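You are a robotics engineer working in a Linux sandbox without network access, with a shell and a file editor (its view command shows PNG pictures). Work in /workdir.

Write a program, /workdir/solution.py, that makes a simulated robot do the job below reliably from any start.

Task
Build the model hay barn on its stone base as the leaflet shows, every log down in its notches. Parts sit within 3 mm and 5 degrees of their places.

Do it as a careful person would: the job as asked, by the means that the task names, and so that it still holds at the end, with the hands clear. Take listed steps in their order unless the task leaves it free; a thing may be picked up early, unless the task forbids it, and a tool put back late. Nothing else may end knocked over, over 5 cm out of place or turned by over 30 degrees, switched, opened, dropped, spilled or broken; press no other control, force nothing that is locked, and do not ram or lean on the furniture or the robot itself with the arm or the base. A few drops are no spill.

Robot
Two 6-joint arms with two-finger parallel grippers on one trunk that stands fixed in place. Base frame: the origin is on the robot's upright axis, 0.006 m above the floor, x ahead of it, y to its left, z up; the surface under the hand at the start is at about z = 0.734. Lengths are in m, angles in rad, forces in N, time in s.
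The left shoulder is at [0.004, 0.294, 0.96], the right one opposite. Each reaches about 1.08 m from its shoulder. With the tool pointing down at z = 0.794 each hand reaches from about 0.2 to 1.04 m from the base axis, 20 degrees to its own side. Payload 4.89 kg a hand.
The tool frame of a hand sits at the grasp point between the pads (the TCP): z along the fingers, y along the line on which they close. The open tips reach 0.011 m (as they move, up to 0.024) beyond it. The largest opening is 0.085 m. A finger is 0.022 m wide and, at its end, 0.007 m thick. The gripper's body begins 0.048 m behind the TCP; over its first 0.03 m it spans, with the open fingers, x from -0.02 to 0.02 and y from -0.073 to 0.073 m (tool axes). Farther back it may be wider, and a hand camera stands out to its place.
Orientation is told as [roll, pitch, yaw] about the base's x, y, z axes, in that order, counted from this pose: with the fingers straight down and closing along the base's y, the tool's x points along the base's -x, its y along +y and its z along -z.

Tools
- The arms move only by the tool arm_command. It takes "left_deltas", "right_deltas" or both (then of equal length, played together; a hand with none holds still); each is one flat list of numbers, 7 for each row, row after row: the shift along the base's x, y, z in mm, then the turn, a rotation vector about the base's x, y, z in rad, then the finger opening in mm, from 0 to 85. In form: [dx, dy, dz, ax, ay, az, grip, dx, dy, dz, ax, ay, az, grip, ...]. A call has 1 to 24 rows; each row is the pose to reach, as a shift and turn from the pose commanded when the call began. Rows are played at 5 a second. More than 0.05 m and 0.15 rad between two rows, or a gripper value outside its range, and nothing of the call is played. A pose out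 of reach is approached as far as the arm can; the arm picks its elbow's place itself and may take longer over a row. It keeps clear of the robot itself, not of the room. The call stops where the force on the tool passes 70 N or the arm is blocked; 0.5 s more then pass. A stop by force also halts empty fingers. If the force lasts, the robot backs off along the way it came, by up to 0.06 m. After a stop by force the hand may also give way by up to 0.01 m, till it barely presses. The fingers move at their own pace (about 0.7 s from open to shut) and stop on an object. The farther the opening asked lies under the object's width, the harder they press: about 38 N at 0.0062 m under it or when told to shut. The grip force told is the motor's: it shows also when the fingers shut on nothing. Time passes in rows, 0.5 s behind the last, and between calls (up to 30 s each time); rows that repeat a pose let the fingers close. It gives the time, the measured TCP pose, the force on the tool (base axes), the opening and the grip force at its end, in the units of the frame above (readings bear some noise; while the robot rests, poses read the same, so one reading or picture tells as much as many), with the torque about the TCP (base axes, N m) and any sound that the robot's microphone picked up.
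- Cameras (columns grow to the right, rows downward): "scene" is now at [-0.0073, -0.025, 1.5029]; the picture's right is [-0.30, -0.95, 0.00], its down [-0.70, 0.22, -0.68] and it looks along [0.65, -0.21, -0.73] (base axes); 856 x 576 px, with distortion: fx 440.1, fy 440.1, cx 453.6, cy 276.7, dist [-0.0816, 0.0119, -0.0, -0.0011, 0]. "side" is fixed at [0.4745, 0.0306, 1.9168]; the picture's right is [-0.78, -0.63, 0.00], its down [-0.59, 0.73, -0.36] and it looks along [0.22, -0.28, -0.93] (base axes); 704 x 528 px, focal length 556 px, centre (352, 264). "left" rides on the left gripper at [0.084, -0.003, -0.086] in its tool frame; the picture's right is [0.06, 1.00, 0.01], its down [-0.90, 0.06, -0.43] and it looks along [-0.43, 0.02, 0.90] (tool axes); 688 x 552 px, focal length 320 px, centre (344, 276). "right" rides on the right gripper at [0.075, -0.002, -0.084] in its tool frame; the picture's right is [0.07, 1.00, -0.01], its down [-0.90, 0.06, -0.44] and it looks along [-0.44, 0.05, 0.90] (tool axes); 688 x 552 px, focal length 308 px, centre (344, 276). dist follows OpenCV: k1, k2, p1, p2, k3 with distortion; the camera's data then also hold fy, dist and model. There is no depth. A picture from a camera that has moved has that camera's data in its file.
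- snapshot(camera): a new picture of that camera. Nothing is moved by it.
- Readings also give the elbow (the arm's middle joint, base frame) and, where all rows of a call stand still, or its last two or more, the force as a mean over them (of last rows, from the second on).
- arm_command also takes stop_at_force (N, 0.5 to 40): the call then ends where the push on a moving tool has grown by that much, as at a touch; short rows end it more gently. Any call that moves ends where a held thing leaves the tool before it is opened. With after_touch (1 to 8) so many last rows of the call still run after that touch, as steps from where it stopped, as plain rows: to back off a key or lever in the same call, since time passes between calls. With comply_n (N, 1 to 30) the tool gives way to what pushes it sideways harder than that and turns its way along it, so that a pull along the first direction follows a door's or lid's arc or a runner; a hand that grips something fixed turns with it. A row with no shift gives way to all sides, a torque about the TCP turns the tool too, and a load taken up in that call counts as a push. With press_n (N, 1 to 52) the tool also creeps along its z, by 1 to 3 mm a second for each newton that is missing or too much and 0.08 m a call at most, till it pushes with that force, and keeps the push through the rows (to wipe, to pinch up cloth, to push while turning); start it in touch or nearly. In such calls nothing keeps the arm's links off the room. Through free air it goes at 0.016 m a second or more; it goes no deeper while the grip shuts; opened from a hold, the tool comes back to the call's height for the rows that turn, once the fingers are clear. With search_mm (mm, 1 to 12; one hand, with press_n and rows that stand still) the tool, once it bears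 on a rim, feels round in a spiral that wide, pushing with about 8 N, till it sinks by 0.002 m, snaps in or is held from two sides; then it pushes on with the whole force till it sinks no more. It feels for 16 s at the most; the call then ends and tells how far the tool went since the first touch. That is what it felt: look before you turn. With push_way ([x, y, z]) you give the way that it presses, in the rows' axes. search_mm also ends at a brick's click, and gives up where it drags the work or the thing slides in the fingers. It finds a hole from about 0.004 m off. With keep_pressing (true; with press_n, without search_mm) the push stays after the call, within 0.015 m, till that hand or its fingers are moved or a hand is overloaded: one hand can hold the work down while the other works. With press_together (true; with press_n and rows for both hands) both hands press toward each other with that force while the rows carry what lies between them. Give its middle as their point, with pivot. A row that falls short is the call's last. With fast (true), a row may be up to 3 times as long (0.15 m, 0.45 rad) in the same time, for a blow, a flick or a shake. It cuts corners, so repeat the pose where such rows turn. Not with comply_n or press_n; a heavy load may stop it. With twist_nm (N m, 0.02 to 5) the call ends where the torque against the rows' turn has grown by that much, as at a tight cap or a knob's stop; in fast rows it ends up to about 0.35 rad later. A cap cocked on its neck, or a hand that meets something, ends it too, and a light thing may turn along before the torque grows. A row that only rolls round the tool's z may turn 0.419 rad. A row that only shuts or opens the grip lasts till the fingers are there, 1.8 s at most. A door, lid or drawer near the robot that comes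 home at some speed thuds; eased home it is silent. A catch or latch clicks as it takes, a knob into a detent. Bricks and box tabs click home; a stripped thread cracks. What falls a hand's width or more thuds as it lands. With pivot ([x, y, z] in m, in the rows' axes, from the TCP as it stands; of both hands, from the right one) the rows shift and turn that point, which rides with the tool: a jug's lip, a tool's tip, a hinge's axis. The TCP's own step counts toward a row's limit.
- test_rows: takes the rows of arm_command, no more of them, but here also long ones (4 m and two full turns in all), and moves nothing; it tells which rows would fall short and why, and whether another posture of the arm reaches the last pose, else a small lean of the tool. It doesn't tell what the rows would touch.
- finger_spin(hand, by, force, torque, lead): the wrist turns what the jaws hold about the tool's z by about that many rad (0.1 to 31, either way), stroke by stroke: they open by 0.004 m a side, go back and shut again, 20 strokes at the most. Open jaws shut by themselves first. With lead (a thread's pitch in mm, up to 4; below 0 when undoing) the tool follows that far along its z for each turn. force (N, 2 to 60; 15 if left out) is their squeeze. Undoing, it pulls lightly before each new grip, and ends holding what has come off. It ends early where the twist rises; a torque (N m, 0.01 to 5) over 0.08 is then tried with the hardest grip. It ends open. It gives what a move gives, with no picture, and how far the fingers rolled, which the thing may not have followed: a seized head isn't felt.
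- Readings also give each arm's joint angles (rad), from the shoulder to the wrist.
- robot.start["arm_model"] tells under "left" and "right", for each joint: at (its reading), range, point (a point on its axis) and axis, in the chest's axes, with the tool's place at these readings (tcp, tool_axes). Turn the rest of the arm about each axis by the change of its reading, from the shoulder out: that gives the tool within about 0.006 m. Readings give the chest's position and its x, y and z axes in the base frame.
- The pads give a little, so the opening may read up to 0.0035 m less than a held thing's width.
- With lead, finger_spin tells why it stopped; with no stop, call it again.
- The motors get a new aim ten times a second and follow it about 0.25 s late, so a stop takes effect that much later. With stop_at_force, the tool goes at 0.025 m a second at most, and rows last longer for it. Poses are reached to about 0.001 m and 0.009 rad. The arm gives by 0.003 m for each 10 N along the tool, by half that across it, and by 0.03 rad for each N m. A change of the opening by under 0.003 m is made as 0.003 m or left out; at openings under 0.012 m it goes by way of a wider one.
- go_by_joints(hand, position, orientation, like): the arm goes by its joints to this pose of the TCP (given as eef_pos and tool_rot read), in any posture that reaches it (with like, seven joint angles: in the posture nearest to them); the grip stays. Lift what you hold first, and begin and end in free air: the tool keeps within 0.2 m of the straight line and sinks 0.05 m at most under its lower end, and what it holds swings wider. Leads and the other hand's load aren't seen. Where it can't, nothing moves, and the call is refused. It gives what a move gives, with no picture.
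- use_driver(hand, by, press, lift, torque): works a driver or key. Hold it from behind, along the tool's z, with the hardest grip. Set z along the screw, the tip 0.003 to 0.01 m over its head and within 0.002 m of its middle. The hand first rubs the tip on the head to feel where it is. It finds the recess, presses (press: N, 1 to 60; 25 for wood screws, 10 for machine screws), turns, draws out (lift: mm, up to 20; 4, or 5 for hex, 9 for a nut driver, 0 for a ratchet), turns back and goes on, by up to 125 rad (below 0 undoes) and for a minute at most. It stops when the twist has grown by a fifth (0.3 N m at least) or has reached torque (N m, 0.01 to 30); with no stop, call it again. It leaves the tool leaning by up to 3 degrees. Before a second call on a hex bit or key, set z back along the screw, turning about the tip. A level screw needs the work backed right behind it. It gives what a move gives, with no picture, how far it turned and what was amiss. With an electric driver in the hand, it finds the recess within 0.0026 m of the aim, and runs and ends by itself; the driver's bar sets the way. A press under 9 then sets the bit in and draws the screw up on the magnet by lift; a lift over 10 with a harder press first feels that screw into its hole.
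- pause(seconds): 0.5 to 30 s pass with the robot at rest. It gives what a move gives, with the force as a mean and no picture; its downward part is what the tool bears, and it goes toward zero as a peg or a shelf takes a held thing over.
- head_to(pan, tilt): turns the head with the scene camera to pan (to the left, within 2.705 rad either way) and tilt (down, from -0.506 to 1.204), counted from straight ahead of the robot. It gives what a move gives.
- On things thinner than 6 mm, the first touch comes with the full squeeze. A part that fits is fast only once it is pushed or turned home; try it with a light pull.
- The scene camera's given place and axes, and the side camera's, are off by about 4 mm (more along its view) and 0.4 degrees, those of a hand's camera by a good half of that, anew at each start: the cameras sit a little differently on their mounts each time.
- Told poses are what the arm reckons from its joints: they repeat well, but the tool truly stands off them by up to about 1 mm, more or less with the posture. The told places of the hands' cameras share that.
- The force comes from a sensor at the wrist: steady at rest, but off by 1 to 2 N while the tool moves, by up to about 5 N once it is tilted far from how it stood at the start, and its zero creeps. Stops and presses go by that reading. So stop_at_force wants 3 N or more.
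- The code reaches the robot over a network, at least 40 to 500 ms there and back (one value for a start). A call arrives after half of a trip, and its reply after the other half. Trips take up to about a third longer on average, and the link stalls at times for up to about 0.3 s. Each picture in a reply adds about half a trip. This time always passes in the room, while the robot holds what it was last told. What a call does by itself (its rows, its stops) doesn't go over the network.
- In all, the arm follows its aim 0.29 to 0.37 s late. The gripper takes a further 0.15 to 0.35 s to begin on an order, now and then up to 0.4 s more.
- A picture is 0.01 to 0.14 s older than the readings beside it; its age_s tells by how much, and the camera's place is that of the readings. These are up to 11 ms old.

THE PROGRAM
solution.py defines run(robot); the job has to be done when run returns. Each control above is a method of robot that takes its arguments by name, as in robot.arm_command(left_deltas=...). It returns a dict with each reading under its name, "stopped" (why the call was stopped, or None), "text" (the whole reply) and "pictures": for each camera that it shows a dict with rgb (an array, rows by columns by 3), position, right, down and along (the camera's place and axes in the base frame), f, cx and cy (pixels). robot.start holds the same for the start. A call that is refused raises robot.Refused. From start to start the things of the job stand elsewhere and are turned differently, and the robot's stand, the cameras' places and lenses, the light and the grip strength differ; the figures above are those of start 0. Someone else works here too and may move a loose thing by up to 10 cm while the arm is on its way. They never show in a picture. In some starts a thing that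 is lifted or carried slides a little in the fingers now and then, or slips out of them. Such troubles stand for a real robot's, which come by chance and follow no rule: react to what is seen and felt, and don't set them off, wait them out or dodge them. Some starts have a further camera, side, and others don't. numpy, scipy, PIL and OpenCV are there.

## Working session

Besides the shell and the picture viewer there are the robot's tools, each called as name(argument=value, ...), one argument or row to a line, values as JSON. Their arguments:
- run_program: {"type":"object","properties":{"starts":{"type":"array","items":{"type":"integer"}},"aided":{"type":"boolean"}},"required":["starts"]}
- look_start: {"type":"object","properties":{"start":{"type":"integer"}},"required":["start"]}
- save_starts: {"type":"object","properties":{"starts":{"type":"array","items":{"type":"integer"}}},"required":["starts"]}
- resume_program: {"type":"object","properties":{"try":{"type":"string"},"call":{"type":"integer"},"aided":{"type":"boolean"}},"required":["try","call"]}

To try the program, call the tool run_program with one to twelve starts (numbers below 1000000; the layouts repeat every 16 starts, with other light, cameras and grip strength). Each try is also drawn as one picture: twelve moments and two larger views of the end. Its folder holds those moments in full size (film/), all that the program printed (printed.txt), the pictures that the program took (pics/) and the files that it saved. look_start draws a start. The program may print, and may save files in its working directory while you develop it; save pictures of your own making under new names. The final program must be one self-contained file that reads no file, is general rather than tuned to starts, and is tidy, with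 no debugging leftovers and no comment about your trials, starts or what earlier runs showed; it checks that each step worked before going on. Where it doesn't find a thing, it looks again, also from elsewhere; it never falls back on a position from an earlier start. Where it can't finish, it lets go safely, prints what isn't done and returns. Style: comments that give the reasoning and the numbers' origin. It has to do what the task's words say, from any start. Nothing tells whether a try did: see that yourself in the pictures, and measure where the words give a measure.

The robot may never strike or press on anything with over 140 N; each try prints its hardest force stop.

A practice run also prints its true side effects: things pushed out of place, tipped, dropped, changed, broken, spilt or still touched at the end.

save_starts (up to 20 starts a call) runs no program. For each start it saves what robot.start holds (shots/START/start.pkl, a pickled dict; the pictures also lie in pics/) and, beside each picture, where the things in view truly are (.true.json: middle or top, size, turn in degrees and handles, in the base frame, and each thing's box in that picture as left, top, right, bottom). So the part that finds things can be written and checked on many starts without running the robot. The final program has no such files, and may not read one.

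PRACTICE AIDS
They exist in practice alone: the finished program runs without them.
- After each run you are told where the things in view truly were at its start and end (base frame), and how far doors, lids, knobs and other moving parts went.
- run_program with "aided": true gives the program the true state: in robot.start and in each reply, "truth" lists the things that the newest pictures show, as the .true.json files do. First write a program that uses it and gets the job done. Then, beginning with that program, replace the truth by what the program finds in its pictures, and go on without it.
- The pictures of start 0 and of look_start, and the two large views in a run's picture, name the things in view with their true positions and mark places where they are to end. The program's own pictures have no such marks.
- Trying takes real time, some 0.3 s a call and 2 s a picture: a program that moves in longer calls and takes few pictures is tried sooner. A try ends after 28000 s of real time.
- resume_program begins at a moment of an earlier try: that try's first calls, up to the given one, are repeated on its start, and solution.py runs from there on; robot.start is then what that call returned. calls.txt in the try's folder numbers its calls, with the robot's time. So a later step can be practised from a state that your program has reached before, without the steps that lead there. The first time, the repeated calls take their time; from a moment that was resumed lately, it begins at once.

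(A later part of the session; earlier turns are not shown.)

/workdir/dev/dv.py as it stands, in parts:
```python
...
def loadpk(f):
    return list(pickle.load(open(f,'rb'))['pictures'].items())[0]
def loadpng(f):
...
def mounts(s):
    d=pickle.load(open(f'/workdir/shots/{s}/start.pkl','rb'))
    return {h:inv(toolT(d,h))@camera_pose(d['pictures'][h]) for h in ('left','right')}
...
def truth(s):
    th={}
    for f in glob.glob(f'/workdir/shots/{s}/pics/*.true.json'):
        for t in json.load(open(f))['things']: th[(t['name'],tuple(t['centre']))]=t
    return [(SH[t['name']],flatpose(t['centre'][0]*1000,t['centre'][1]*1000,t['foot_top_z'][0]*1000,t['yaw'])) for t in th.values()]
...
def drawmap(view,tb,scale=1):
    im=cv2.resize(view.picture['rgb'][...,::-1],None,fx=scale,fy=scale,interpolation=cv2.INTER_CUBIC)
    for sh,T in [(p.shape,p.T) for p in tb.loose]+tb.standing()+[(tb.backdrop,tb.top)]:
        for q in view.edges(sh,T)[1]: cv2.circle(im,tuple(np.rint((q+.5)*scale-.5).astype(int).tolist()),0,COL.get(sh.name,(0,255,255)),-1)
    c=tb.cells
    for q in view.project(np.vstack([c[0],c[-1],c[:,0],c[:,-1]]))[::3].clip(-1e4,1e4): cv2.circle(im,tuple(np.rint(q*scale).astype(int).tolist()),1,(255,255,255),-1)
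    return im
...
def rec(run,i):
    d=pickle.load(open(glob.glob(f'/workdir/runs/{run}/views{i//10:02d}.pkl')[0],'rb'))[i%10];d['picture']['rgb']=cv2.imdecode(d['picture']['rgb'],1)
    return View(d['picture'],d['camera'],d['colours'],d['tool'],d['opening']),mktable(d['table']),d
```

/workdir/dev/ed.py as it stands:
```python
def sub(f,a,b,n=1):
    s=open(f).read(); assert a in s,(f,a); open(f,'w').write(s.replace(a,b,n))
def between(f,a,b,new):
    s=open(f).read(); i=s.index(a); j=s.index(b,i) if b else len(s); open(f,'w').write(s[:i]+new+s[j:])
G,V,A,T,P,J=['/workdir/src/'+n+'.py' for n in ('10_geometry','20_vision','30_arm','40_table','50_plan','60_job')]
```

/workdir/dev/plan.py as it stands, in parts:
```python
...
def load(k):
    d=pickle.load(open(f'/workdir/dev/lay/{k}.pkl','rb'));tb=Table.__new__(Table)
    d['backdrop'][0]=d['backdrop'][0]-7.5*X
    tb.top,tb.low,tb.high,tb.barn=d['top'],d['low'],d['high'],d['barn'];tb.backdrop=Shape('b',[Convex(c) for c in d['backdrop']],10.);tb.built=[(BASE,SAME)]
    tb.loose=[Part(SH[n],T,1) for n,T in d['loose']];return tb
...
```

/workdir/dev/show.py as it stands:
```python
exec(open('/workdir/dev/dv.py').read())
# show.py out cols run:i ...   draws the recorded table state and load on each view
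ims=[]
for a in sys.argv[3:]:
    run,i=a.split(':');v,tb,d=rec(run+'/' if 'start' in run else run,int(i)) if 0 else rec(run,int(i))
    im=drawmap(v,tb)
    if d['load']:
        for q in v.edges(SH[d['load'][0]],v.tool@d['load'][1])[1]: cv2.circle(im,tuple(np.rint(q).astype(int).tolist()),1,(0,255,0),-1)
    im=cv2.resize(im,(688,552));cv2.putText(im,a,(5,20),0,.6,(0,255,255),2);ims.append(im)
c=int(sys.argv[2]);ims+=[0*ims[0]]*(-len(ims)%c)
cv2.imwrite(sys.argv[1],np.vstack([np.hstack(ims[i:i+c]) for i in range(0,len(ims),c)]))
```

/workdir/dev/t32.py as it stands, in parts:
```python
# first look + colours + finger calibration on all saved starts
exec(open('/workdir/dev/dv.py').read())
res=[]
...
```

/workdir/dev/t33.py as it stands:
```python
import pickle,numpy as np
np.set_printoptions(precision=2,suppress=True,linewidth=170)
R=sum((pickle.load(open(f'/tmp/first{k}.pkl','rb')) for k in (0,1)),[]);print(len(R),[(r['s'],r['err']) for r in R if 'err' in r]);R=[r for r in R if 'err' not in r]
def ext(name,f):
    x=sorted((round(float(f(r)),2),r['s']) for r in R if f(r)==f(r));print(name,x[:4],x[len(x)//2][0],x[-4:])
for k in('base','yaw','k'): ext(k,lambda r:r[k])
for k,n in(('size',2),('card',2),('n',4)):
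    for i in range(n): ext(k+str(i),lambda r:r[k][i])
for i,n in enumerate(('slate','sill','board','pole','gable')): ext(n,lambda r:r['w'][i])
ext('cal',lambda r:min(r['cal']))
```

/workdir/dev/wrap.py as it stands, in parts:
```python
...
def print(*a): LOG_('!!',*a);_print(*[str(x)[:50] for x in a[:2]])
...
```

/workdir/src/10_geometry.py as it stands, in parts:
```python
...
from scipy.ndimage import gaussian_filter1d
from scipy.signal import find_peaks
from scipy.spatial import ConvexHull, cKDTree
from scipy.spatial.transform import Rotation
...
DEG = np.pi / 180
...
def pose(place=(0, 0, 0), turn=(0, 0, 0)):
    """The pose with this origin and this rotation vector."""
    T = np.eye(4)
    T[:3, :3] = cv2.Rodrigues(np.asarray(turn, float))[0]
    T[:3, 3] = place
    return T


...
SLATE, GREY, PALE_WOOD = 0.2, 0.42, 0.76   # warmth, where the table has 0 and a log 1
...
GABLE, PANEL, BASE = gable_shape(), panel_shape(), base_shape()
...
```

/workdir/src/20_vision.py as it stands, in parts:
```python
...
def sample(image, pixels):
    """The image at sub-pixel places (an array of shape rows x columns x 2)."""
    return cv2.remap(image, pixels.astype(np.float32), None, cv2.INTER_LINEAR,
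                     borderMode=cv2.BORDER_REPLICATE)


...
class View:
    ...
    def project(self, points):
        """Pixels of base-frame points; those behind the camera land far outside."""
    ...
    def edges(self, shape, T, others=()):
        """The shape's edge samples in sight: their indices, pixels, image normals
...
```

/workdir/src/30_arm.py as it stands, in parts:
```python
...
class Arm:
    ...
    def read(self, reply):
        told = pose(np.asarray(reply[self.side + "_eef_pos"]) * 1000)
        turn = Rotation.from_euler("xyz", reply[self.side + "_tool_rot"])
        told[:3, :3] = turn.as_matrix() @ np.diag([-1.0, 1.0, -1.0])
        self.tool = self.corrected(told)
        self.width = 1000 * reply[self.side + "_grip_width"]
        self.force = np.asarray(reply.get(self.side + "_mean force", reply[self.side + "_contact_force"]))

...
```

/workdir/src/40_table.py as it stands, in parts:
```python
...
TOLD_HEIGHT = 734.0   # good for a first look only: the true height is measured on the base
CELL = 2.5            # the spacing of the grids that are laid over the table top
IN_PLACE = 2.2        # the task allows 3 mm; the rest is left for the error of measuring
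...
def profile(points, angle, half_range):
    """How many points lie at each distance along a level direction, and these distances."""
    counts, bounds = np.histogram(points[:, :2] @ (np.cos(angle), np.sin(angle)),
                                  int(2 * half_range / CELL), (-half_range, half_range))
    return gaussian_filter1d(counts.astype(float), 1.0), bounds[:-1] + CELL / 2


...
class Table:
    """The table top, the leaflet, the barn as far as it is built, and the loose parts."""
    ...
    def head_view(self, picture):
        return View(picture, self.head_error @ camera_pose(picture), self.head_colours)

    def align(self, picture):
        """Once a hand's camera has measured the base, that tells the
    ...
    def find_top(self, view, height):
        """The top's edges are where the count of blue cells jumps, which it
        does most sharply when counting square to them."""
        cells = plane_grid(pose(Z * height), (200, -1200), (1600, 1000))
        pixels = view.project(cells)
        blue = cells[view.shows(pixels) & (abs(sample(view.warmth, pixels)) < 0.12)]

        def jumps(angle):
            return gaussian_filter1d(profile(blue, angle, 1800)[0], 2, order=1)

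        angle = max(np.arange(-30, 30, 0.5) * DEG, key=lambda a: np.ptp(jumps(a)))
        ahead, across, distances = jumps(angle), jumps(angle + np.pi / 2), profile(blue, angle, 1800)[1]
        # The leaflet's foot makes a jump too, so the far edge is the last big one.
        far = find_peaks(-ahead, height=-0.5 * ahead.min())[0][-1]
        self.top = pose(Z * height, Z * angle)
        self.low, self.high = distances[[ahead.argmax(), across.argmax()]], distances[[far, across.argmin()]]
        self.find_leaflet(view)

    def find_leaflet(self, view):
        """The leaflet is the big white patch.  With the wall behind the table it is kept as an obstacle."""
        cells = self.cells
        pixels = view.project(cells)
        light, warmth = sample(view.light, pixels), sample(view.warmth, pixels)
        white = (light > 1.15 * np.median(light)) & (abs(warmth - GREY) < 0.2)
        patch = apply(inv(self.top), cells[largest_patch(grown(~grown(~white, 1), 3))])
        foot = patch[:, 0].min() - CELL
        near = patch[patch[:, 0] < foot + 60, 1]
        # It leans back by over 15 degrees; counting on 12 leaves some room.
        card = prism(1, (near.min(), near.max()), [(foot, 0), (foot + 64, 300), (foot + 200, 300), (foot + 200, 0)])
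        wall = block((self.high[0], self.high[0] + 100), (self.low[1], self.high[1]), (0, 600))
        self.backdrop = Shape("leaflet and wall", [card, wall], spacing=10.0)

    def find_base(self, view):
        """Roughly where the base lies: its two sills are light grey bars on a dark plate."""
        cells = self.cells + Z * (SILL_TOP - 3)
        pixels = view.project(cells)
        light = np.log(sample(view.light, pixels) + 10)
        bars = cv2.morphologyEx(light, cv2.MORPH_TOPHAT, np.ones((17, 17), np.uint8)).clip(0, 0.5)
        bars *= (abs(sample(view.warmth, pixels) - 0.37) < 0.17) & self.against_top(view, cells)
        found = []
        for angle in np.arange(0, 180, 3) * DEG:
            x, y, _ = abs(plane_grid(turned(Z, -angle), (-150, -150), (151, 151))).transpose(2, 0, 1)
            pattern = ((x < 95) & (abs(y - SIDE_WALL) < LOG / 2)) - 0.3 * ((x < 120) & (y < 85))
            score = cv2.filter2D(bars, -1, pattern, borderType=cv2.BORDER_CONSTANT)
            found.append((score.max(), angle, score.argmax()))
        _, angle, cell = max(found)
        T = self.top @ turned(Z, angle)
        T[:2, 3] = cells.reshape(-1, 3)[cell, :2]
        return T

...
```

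```bash
cd /workdir && cat >> dev/t33.py <<'EOF'
bad=[r['s'] for r in R if r['base']>32 or not(825<r['size'][0]<880 and 1165<r['size'][1]<1220 and 190<r['card'][0]<255 and 410<r['card'][1]<470)]
print('BAD',sorted(bad))
EOF
python dev/t33.py | tail -1; cat > dev/t34.py <<'EOF'
exec(open('/workdir/dev/dv.py').read())
ims=[]
for s in sys.argv[1:]:
    p=pickle.load(open(f'shots/{s}/start.pkl','rb'))['pictures']['scene'];tb=Table(p);b=tb.barn;tb.barn=[T for sh,T in truth(s) if sh is BASE][0];tb.align(p);tb.barn=b
    im=cv2.resize(drawmap(tb.head_view(p),tb),(500,336),interpolation=cv2.INTER_AREA);cv2.putText(im,s,(5,20),0,.6,(0,255,255),2);ims.append(im)
ims+=[0*ims[0]]*(-len(ims)%4)
cv2.imwrite('v/a.png',np.vstack([np.hstack(ims[i:i+4]) for i in range(0,len(ims),4)]))
EOF
OMP_NUM_THREADS=1 python dev/t34.py $(python dev/t33.py | tail -1 | tr -d 'BAD[],' | cut -d' ' -f1-17)
```

```text
BAD [1, 3, 6, 7, 9, 17, 21, 103, 104, 107, 109, 110, 114, 300, 301, 311, 312, 317, 319, 323, 324, 328, 334, 337, 340, 346, 348, 349, 350, 356, 358, 365, 370, 372, 374, 382, 384, 385, 386, 391]
```

View /workdir/v/a.png

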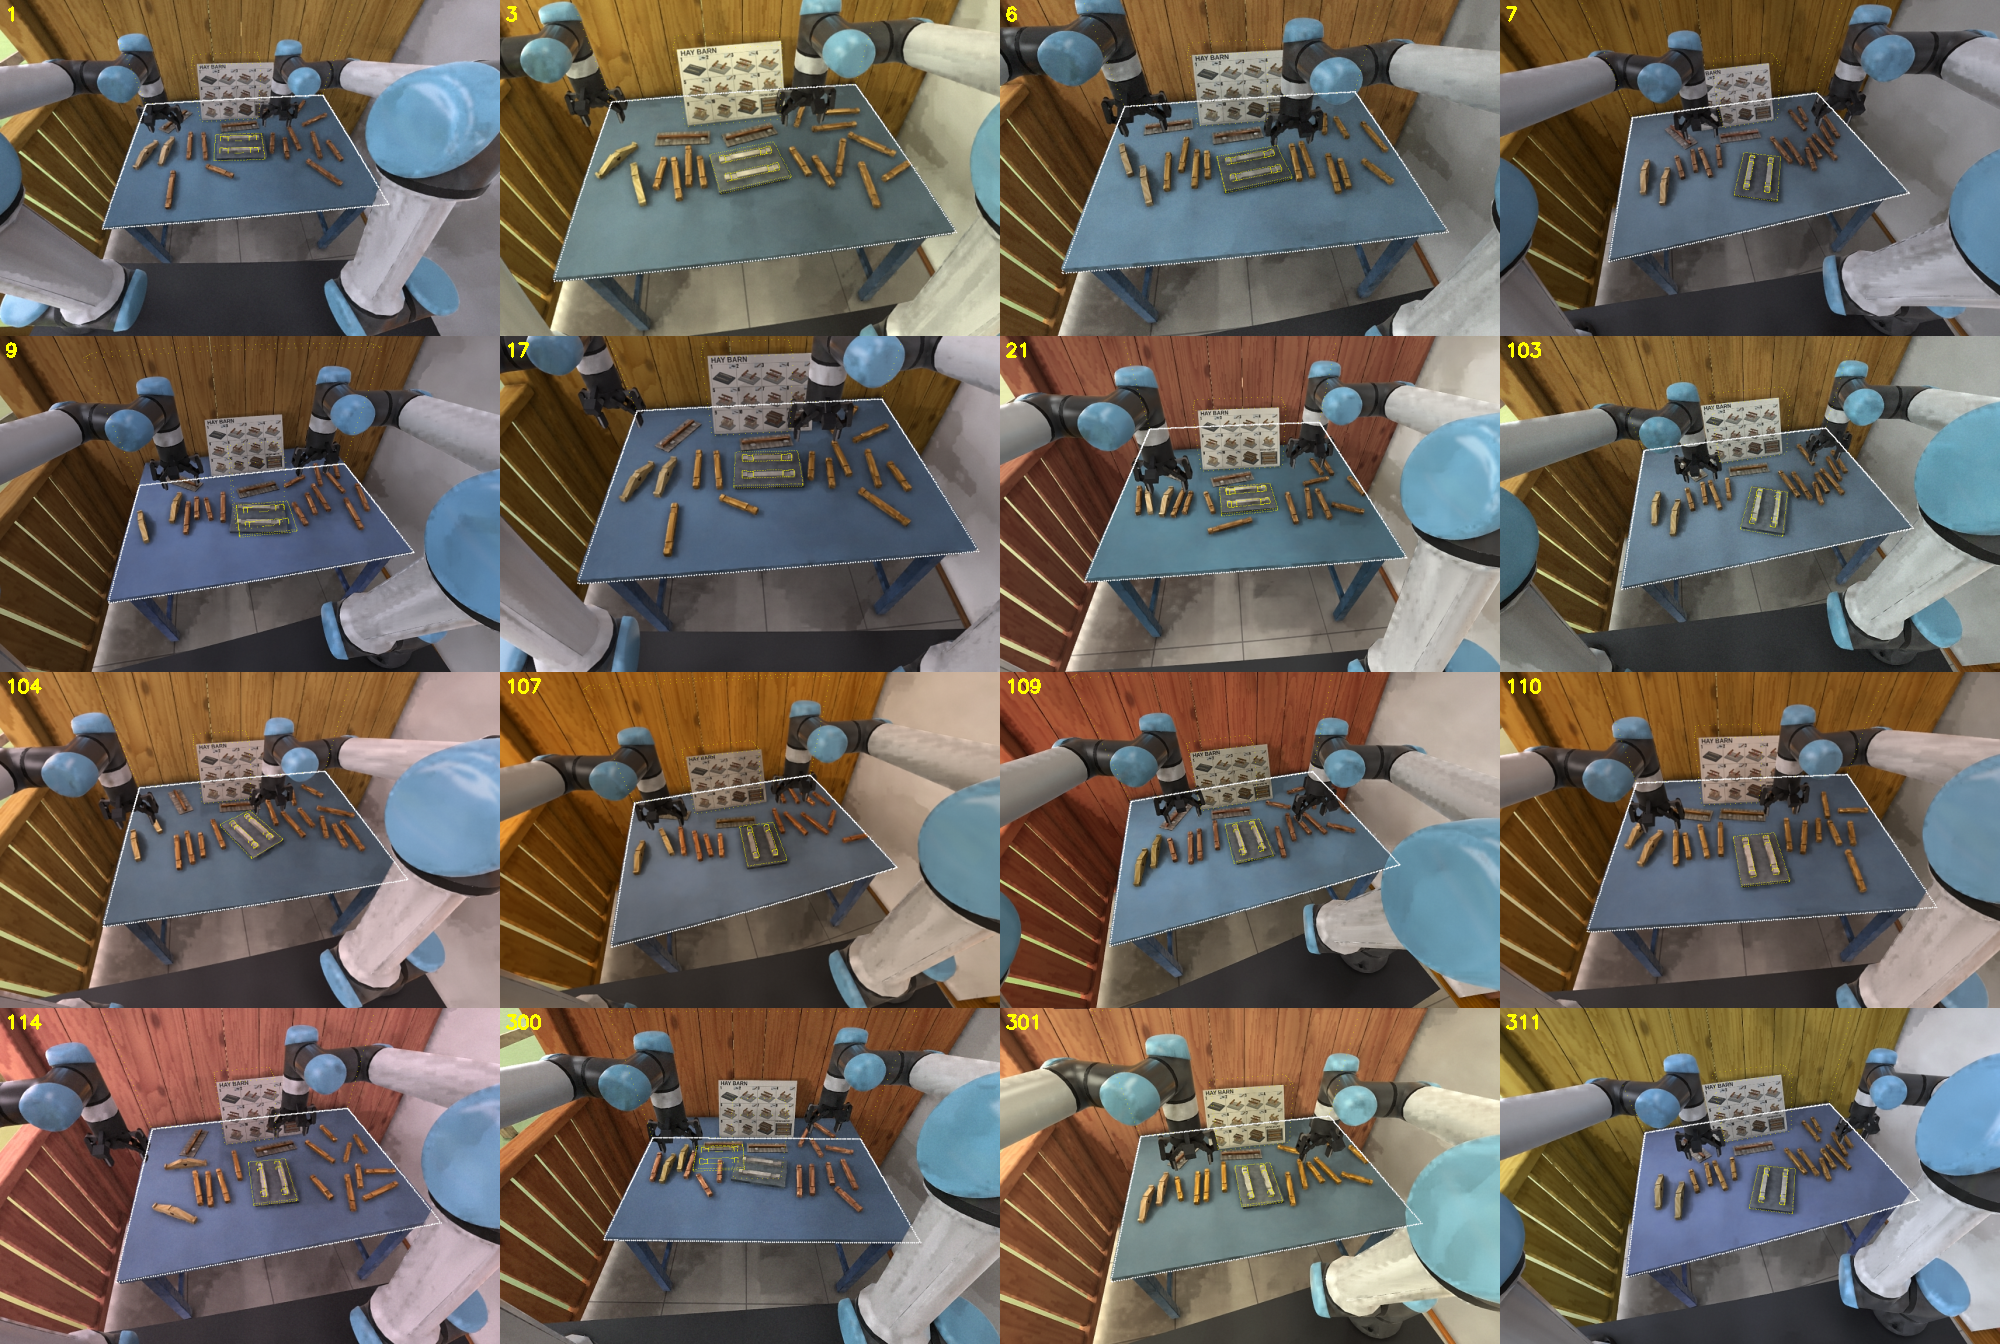

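```bash
cd /workdir && python - <<'EOF'
exec(open('/workdir/dev/ed.py').read())
between(T,"        def jumps(angle):","        self.find_leaflet(view)",'''        def edges(angle, size):
            counts, distances = profile(blue, angle, 1800)
            jumps = gaussian_filter1d(counts, 2, order=1)
            spans = range(int((size - 30) / CELL), int((size + 30) / CELL))
            return max((pairs.max(), *distances[pairs.argmax() + np.array([0, span])])
                       for span in spans for pairs in [jumps[:-span] - jumps[span:]])

        outlines = {angle: np.array([edges(angle, TABLE_SIZE[0]), edges(angle + np.pi / 2, TABLE_SIZE[1])])
                    for angle in np.arange(-30, 30, 0.5) * DEG}
        angle = max(outlines, key=lambda a: outlines[a][:, 0].sum())
        self.top, (_, self.low, self.high) = pose(Z * height, Z * angle), outlines[angle].T
''')
sub(T,"CELL = 2.5 ","TABLE_SIZE = 850, 1190   # its depth and width, as measured in the head's pictures\nCELL = 2.5 ")
sub(T,'''"""The leaflet is the big white patch.  With the wall behind the table it is kept as an obstacle."""
        cells = self.cells
        pixels = view.project(cells)
        light, warmth = sample(view.light, pixels), sample(view.warmth, pixels)
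        white = (light > 1.15 * np.median(light)) & (abs(warmth - GREY) < 0.2)
''','''"""The leaflet is the big white patch at the back.  With the wall behind it, it is kept as an obstacle."""
        cells = self.cells
        pixels = view.project(cells)
        light, warmth = sample(view.light, pixels), sample(view.warmth, pixels)
        white = (light > 1.15 * np.median(light)) & (abs(warmth - GREY) < 0.22)
        white[:len(cells) * 2 // 3] = False
''')
sub(G,"from scipy.signal import find_peaks\n","")
sub(T,"abs(sample(view.warmth, pixels) - 0.37) < 0.17","abs(sample(view.warmth, pixels) - 0.38) < 0.18")
EOF
grep -c find_peaks src/*.py | tr '\n' ' '; sed -i "s/410<r\['card'\]\[1\]/330<r['card'][1]/" dev/t33.py; export OMP_NUM_THREADS=1; python dev/t32.py 0 & python dev/t32.py 1; wait; python dev/t33.py | grep -E "^(140|base|yaw|size|card|BAD)"
```

```text
src/10_geometry.py:0 src/20_vision.py:0 src/30_arm.py:0 src/40_table.py:0 src/50_plan.py:0 src/60_job.py:0 140 []
base [(0.71, 393), (1.92, 0), (1.92, 352), (1.99, 115)] 9.71 [(26.44, 333), (27.22, 53), (29.2, 319), (34.79, 349)]
yaw [(0.0, 5), (0.0, 10), (0.0, 11), (0.0, 17)] 1.0 [(3.0, 333), (3.0, 349), (3.0, 365), (3.0, 381)]
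size0 [(830.0, 0), (832.5, 371), (832.5, 385), (835.0, 32)] 850.0 [(867.5, 100), (867.5, 388), (870.0, 53), (870.0, 366)]
size1 [(1172.5, 0), (1172.5, 336), (1175.0, 328), (1177.5, 344)] 1190.0 [(1205.0, 397), (1207.5, 100), (1207.5, 106), (1212.5, 366)]
card0 [(195.0, 105), (200.0, 335), (205.0, 9), (205.0, 15)] 220.0 [(232.5, 391), (235.0, 327), (237.5, 4), (237.5, 323)]
card1 [(232.5, 370), (262.5, 334), (270.0, 104), (272.5, 114)] 445.0 [(455.0, 106), (455.0, 347), (455.0, 388), (460.0, 366)]
BAD [6, 7, 104, 109, 110, 114, 312, 334, 340, 349, 356, 370, 372, 374, 385, 386]
```

```bash
cd /workdir && cat > dev/t35.py <<'EOF'
exec(open('/workdir/dev/dv.py').read())
W=[]
for run in sorted(glob.glob('runs/01[3-9]_*')):
    v,tb,d=rec(run[5:],1);t2=Table(d['picture']);e=norm((t2.barn-tb.barn)[:2,3]);t2.barn=tb.barn;t2.align(d['picture']);c=t2.backdrop.solids[0].corners
    W.append([e,*(t2.high-t2.low),t2.high[0]-c[:,0].min(),np.ptp(c[:,1])])
print(np.min(W,0),np.max(W,0))
EOF
OMP_NUM_THREADS=1 python dev/t35.py; awk '/view 106 /,/view 110 /' runs/018_start217/log.txt | sed 's/  */ /g'; python dev/show.py v/a.png 2 018_start217:107 018_start217:108 018_start217:109 018_start217:110
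```

```text
[   3.24  837.5  1177.5   197.5   272.5 ] [  22.46  867.5  1200.    235.    452.5 ]
 [view 106 left]
 held [-0. -0. -0. -0.1 0. 0. ] 0.96 22.1
 push [ 0.3 -0.2 -0.4 0.2 0.3 0.1] [-0.5 0.4 6.3]
 shift [-0.5 -0.8 0. ] [ 0.5 0.7 -0.1] [-1.1 0.7 6.7]
 gap [ 0.2 -0.6 4.9 -0.2 0.5 -0.1]
 [view 107 left]
 base [-0. -0.2 0. 0. ] 0.82 True lean [ 0.6 0.5 0.6 -0.1] 0.92
 done [ 0.5 0.4 1. 0. -0.2 -0.1] 0.93 1.2
roof panel right (0, -14, 0, 0) [ 836. -261.] seat 698.7
 gap [ 1. 0.5 0.5 -0.2 0.1 -0.1]
 gap [ 0.4 -0.1 -0.1 -0.2 0.2 0.3]
 [view 108 right]
 pick False True [ 1.2 1.8 1.6 -0. 0.2 -0.1] [0.93]
 gap [ 0.1 0.3 -0.4 0. -0. 0.2]
 gap [ 0. 0.4 -0. 0. -0. 0.2]
 gripped 747.4 12.0 [-0.2 -0.1 0.5]
 gap [ 0.1 -0.2 -0.9 0. -0. 0.2]
 [view 109 right]
 held [-0.6 0. 0.2 0.3 0.1 0. ] 0.95 12.0
 gap [-0.1 -0.1 -0.3 -0.1 0.2 0.3]
 [view 110 right]
```

View /workdir/v/a.png

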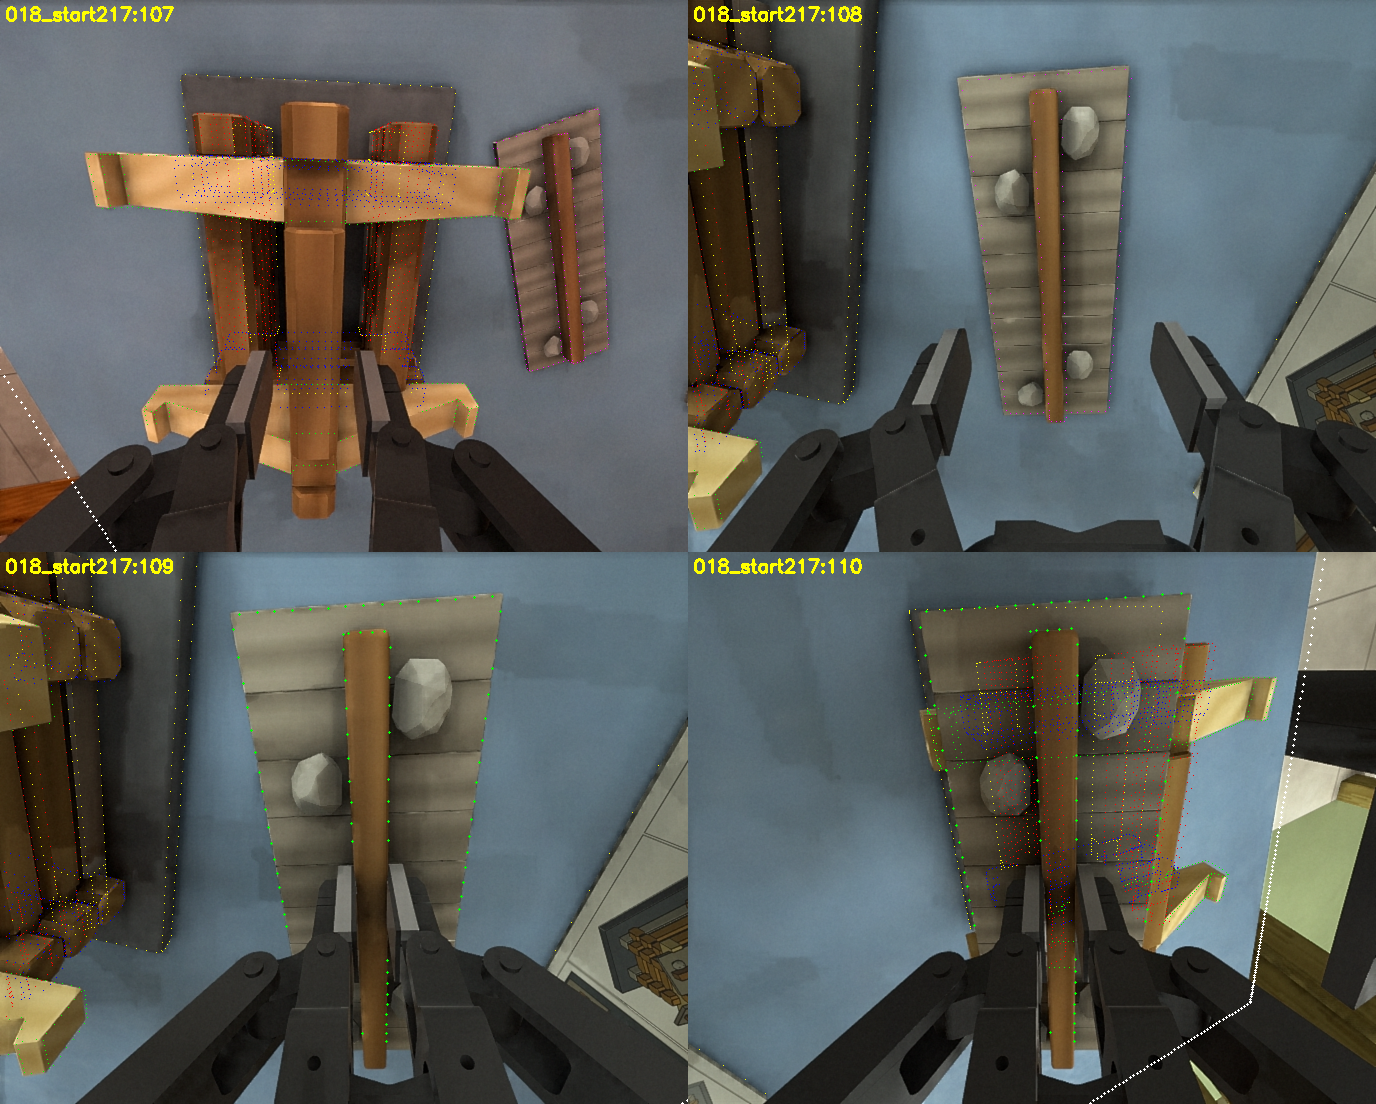

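```bash
cd /workdir && ls && wc -l src/*.py && cat mk.sh && ls dev && ls -d runs/* tries/* 2>/dev/null | tail -30
```

```text
__pycache__
dev
ls_start.py
mk.sh
mont.py
pics
plot_layouts.py
runs
shots
solution.py
src
src_v1
src_v2
src_v3
src_v4
start0
v
   310 src/10_geometry.py
   271 src/20_vision.py
   181 src/30_arm.py
   361 src/40_table.py
   330 src/50_plan.py
   521 src/60_job.py
  1974 total
cat src/*.py dev/wrap.py $1 > solution.py; python -m py_compile solution.py; date
caldata.pkl
dv.py
ed.py
held.json
lay
lean.py
lg.sh
lv.sh
mklay.py
plan.py
rect.py
show.py
slip.py
t1.py
t10.py
t11.py
t12.py
t13.py
t14.py
t15.py
t16.py
t17.py
t18.py
t19.py
t2.py
t20.py
t21.py
t22.py
t23.py
t24.py
t25.py
t26.py
t27.py
t28.py
t29.py
t3.py
t30.py
t31.py
t32.py
t33.py
t34.py
t35.py
t4.py
t5.py
t6.py
t7.py
t8.py
t9.py
wrap.py
x1.py
x2.py
x_cal.py
x_slide.py
xlib.py
runs/014_start13
runs/014_start5
runs/014_start6
runs/014_start8
runs/014_start9
runs/015_start10
runs/015_start5
runs/015_start6
runs/015_start7
runs/016_start1
runs/016_start2
runs/016_start4
runs/016_start8
runs/017_start208
runs/017_start209
runs/017_start210
runs/017_start211
runs/017_start212
runs/017_start213
runs/017_start214
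runs/017_start215
runs/018_start215
runs/018_start216
runs/018_start217
runs/018_start218
runs/018_start219
runs/018_start220
runs/018_start221
runs/018_start222
runs/018_start223
```

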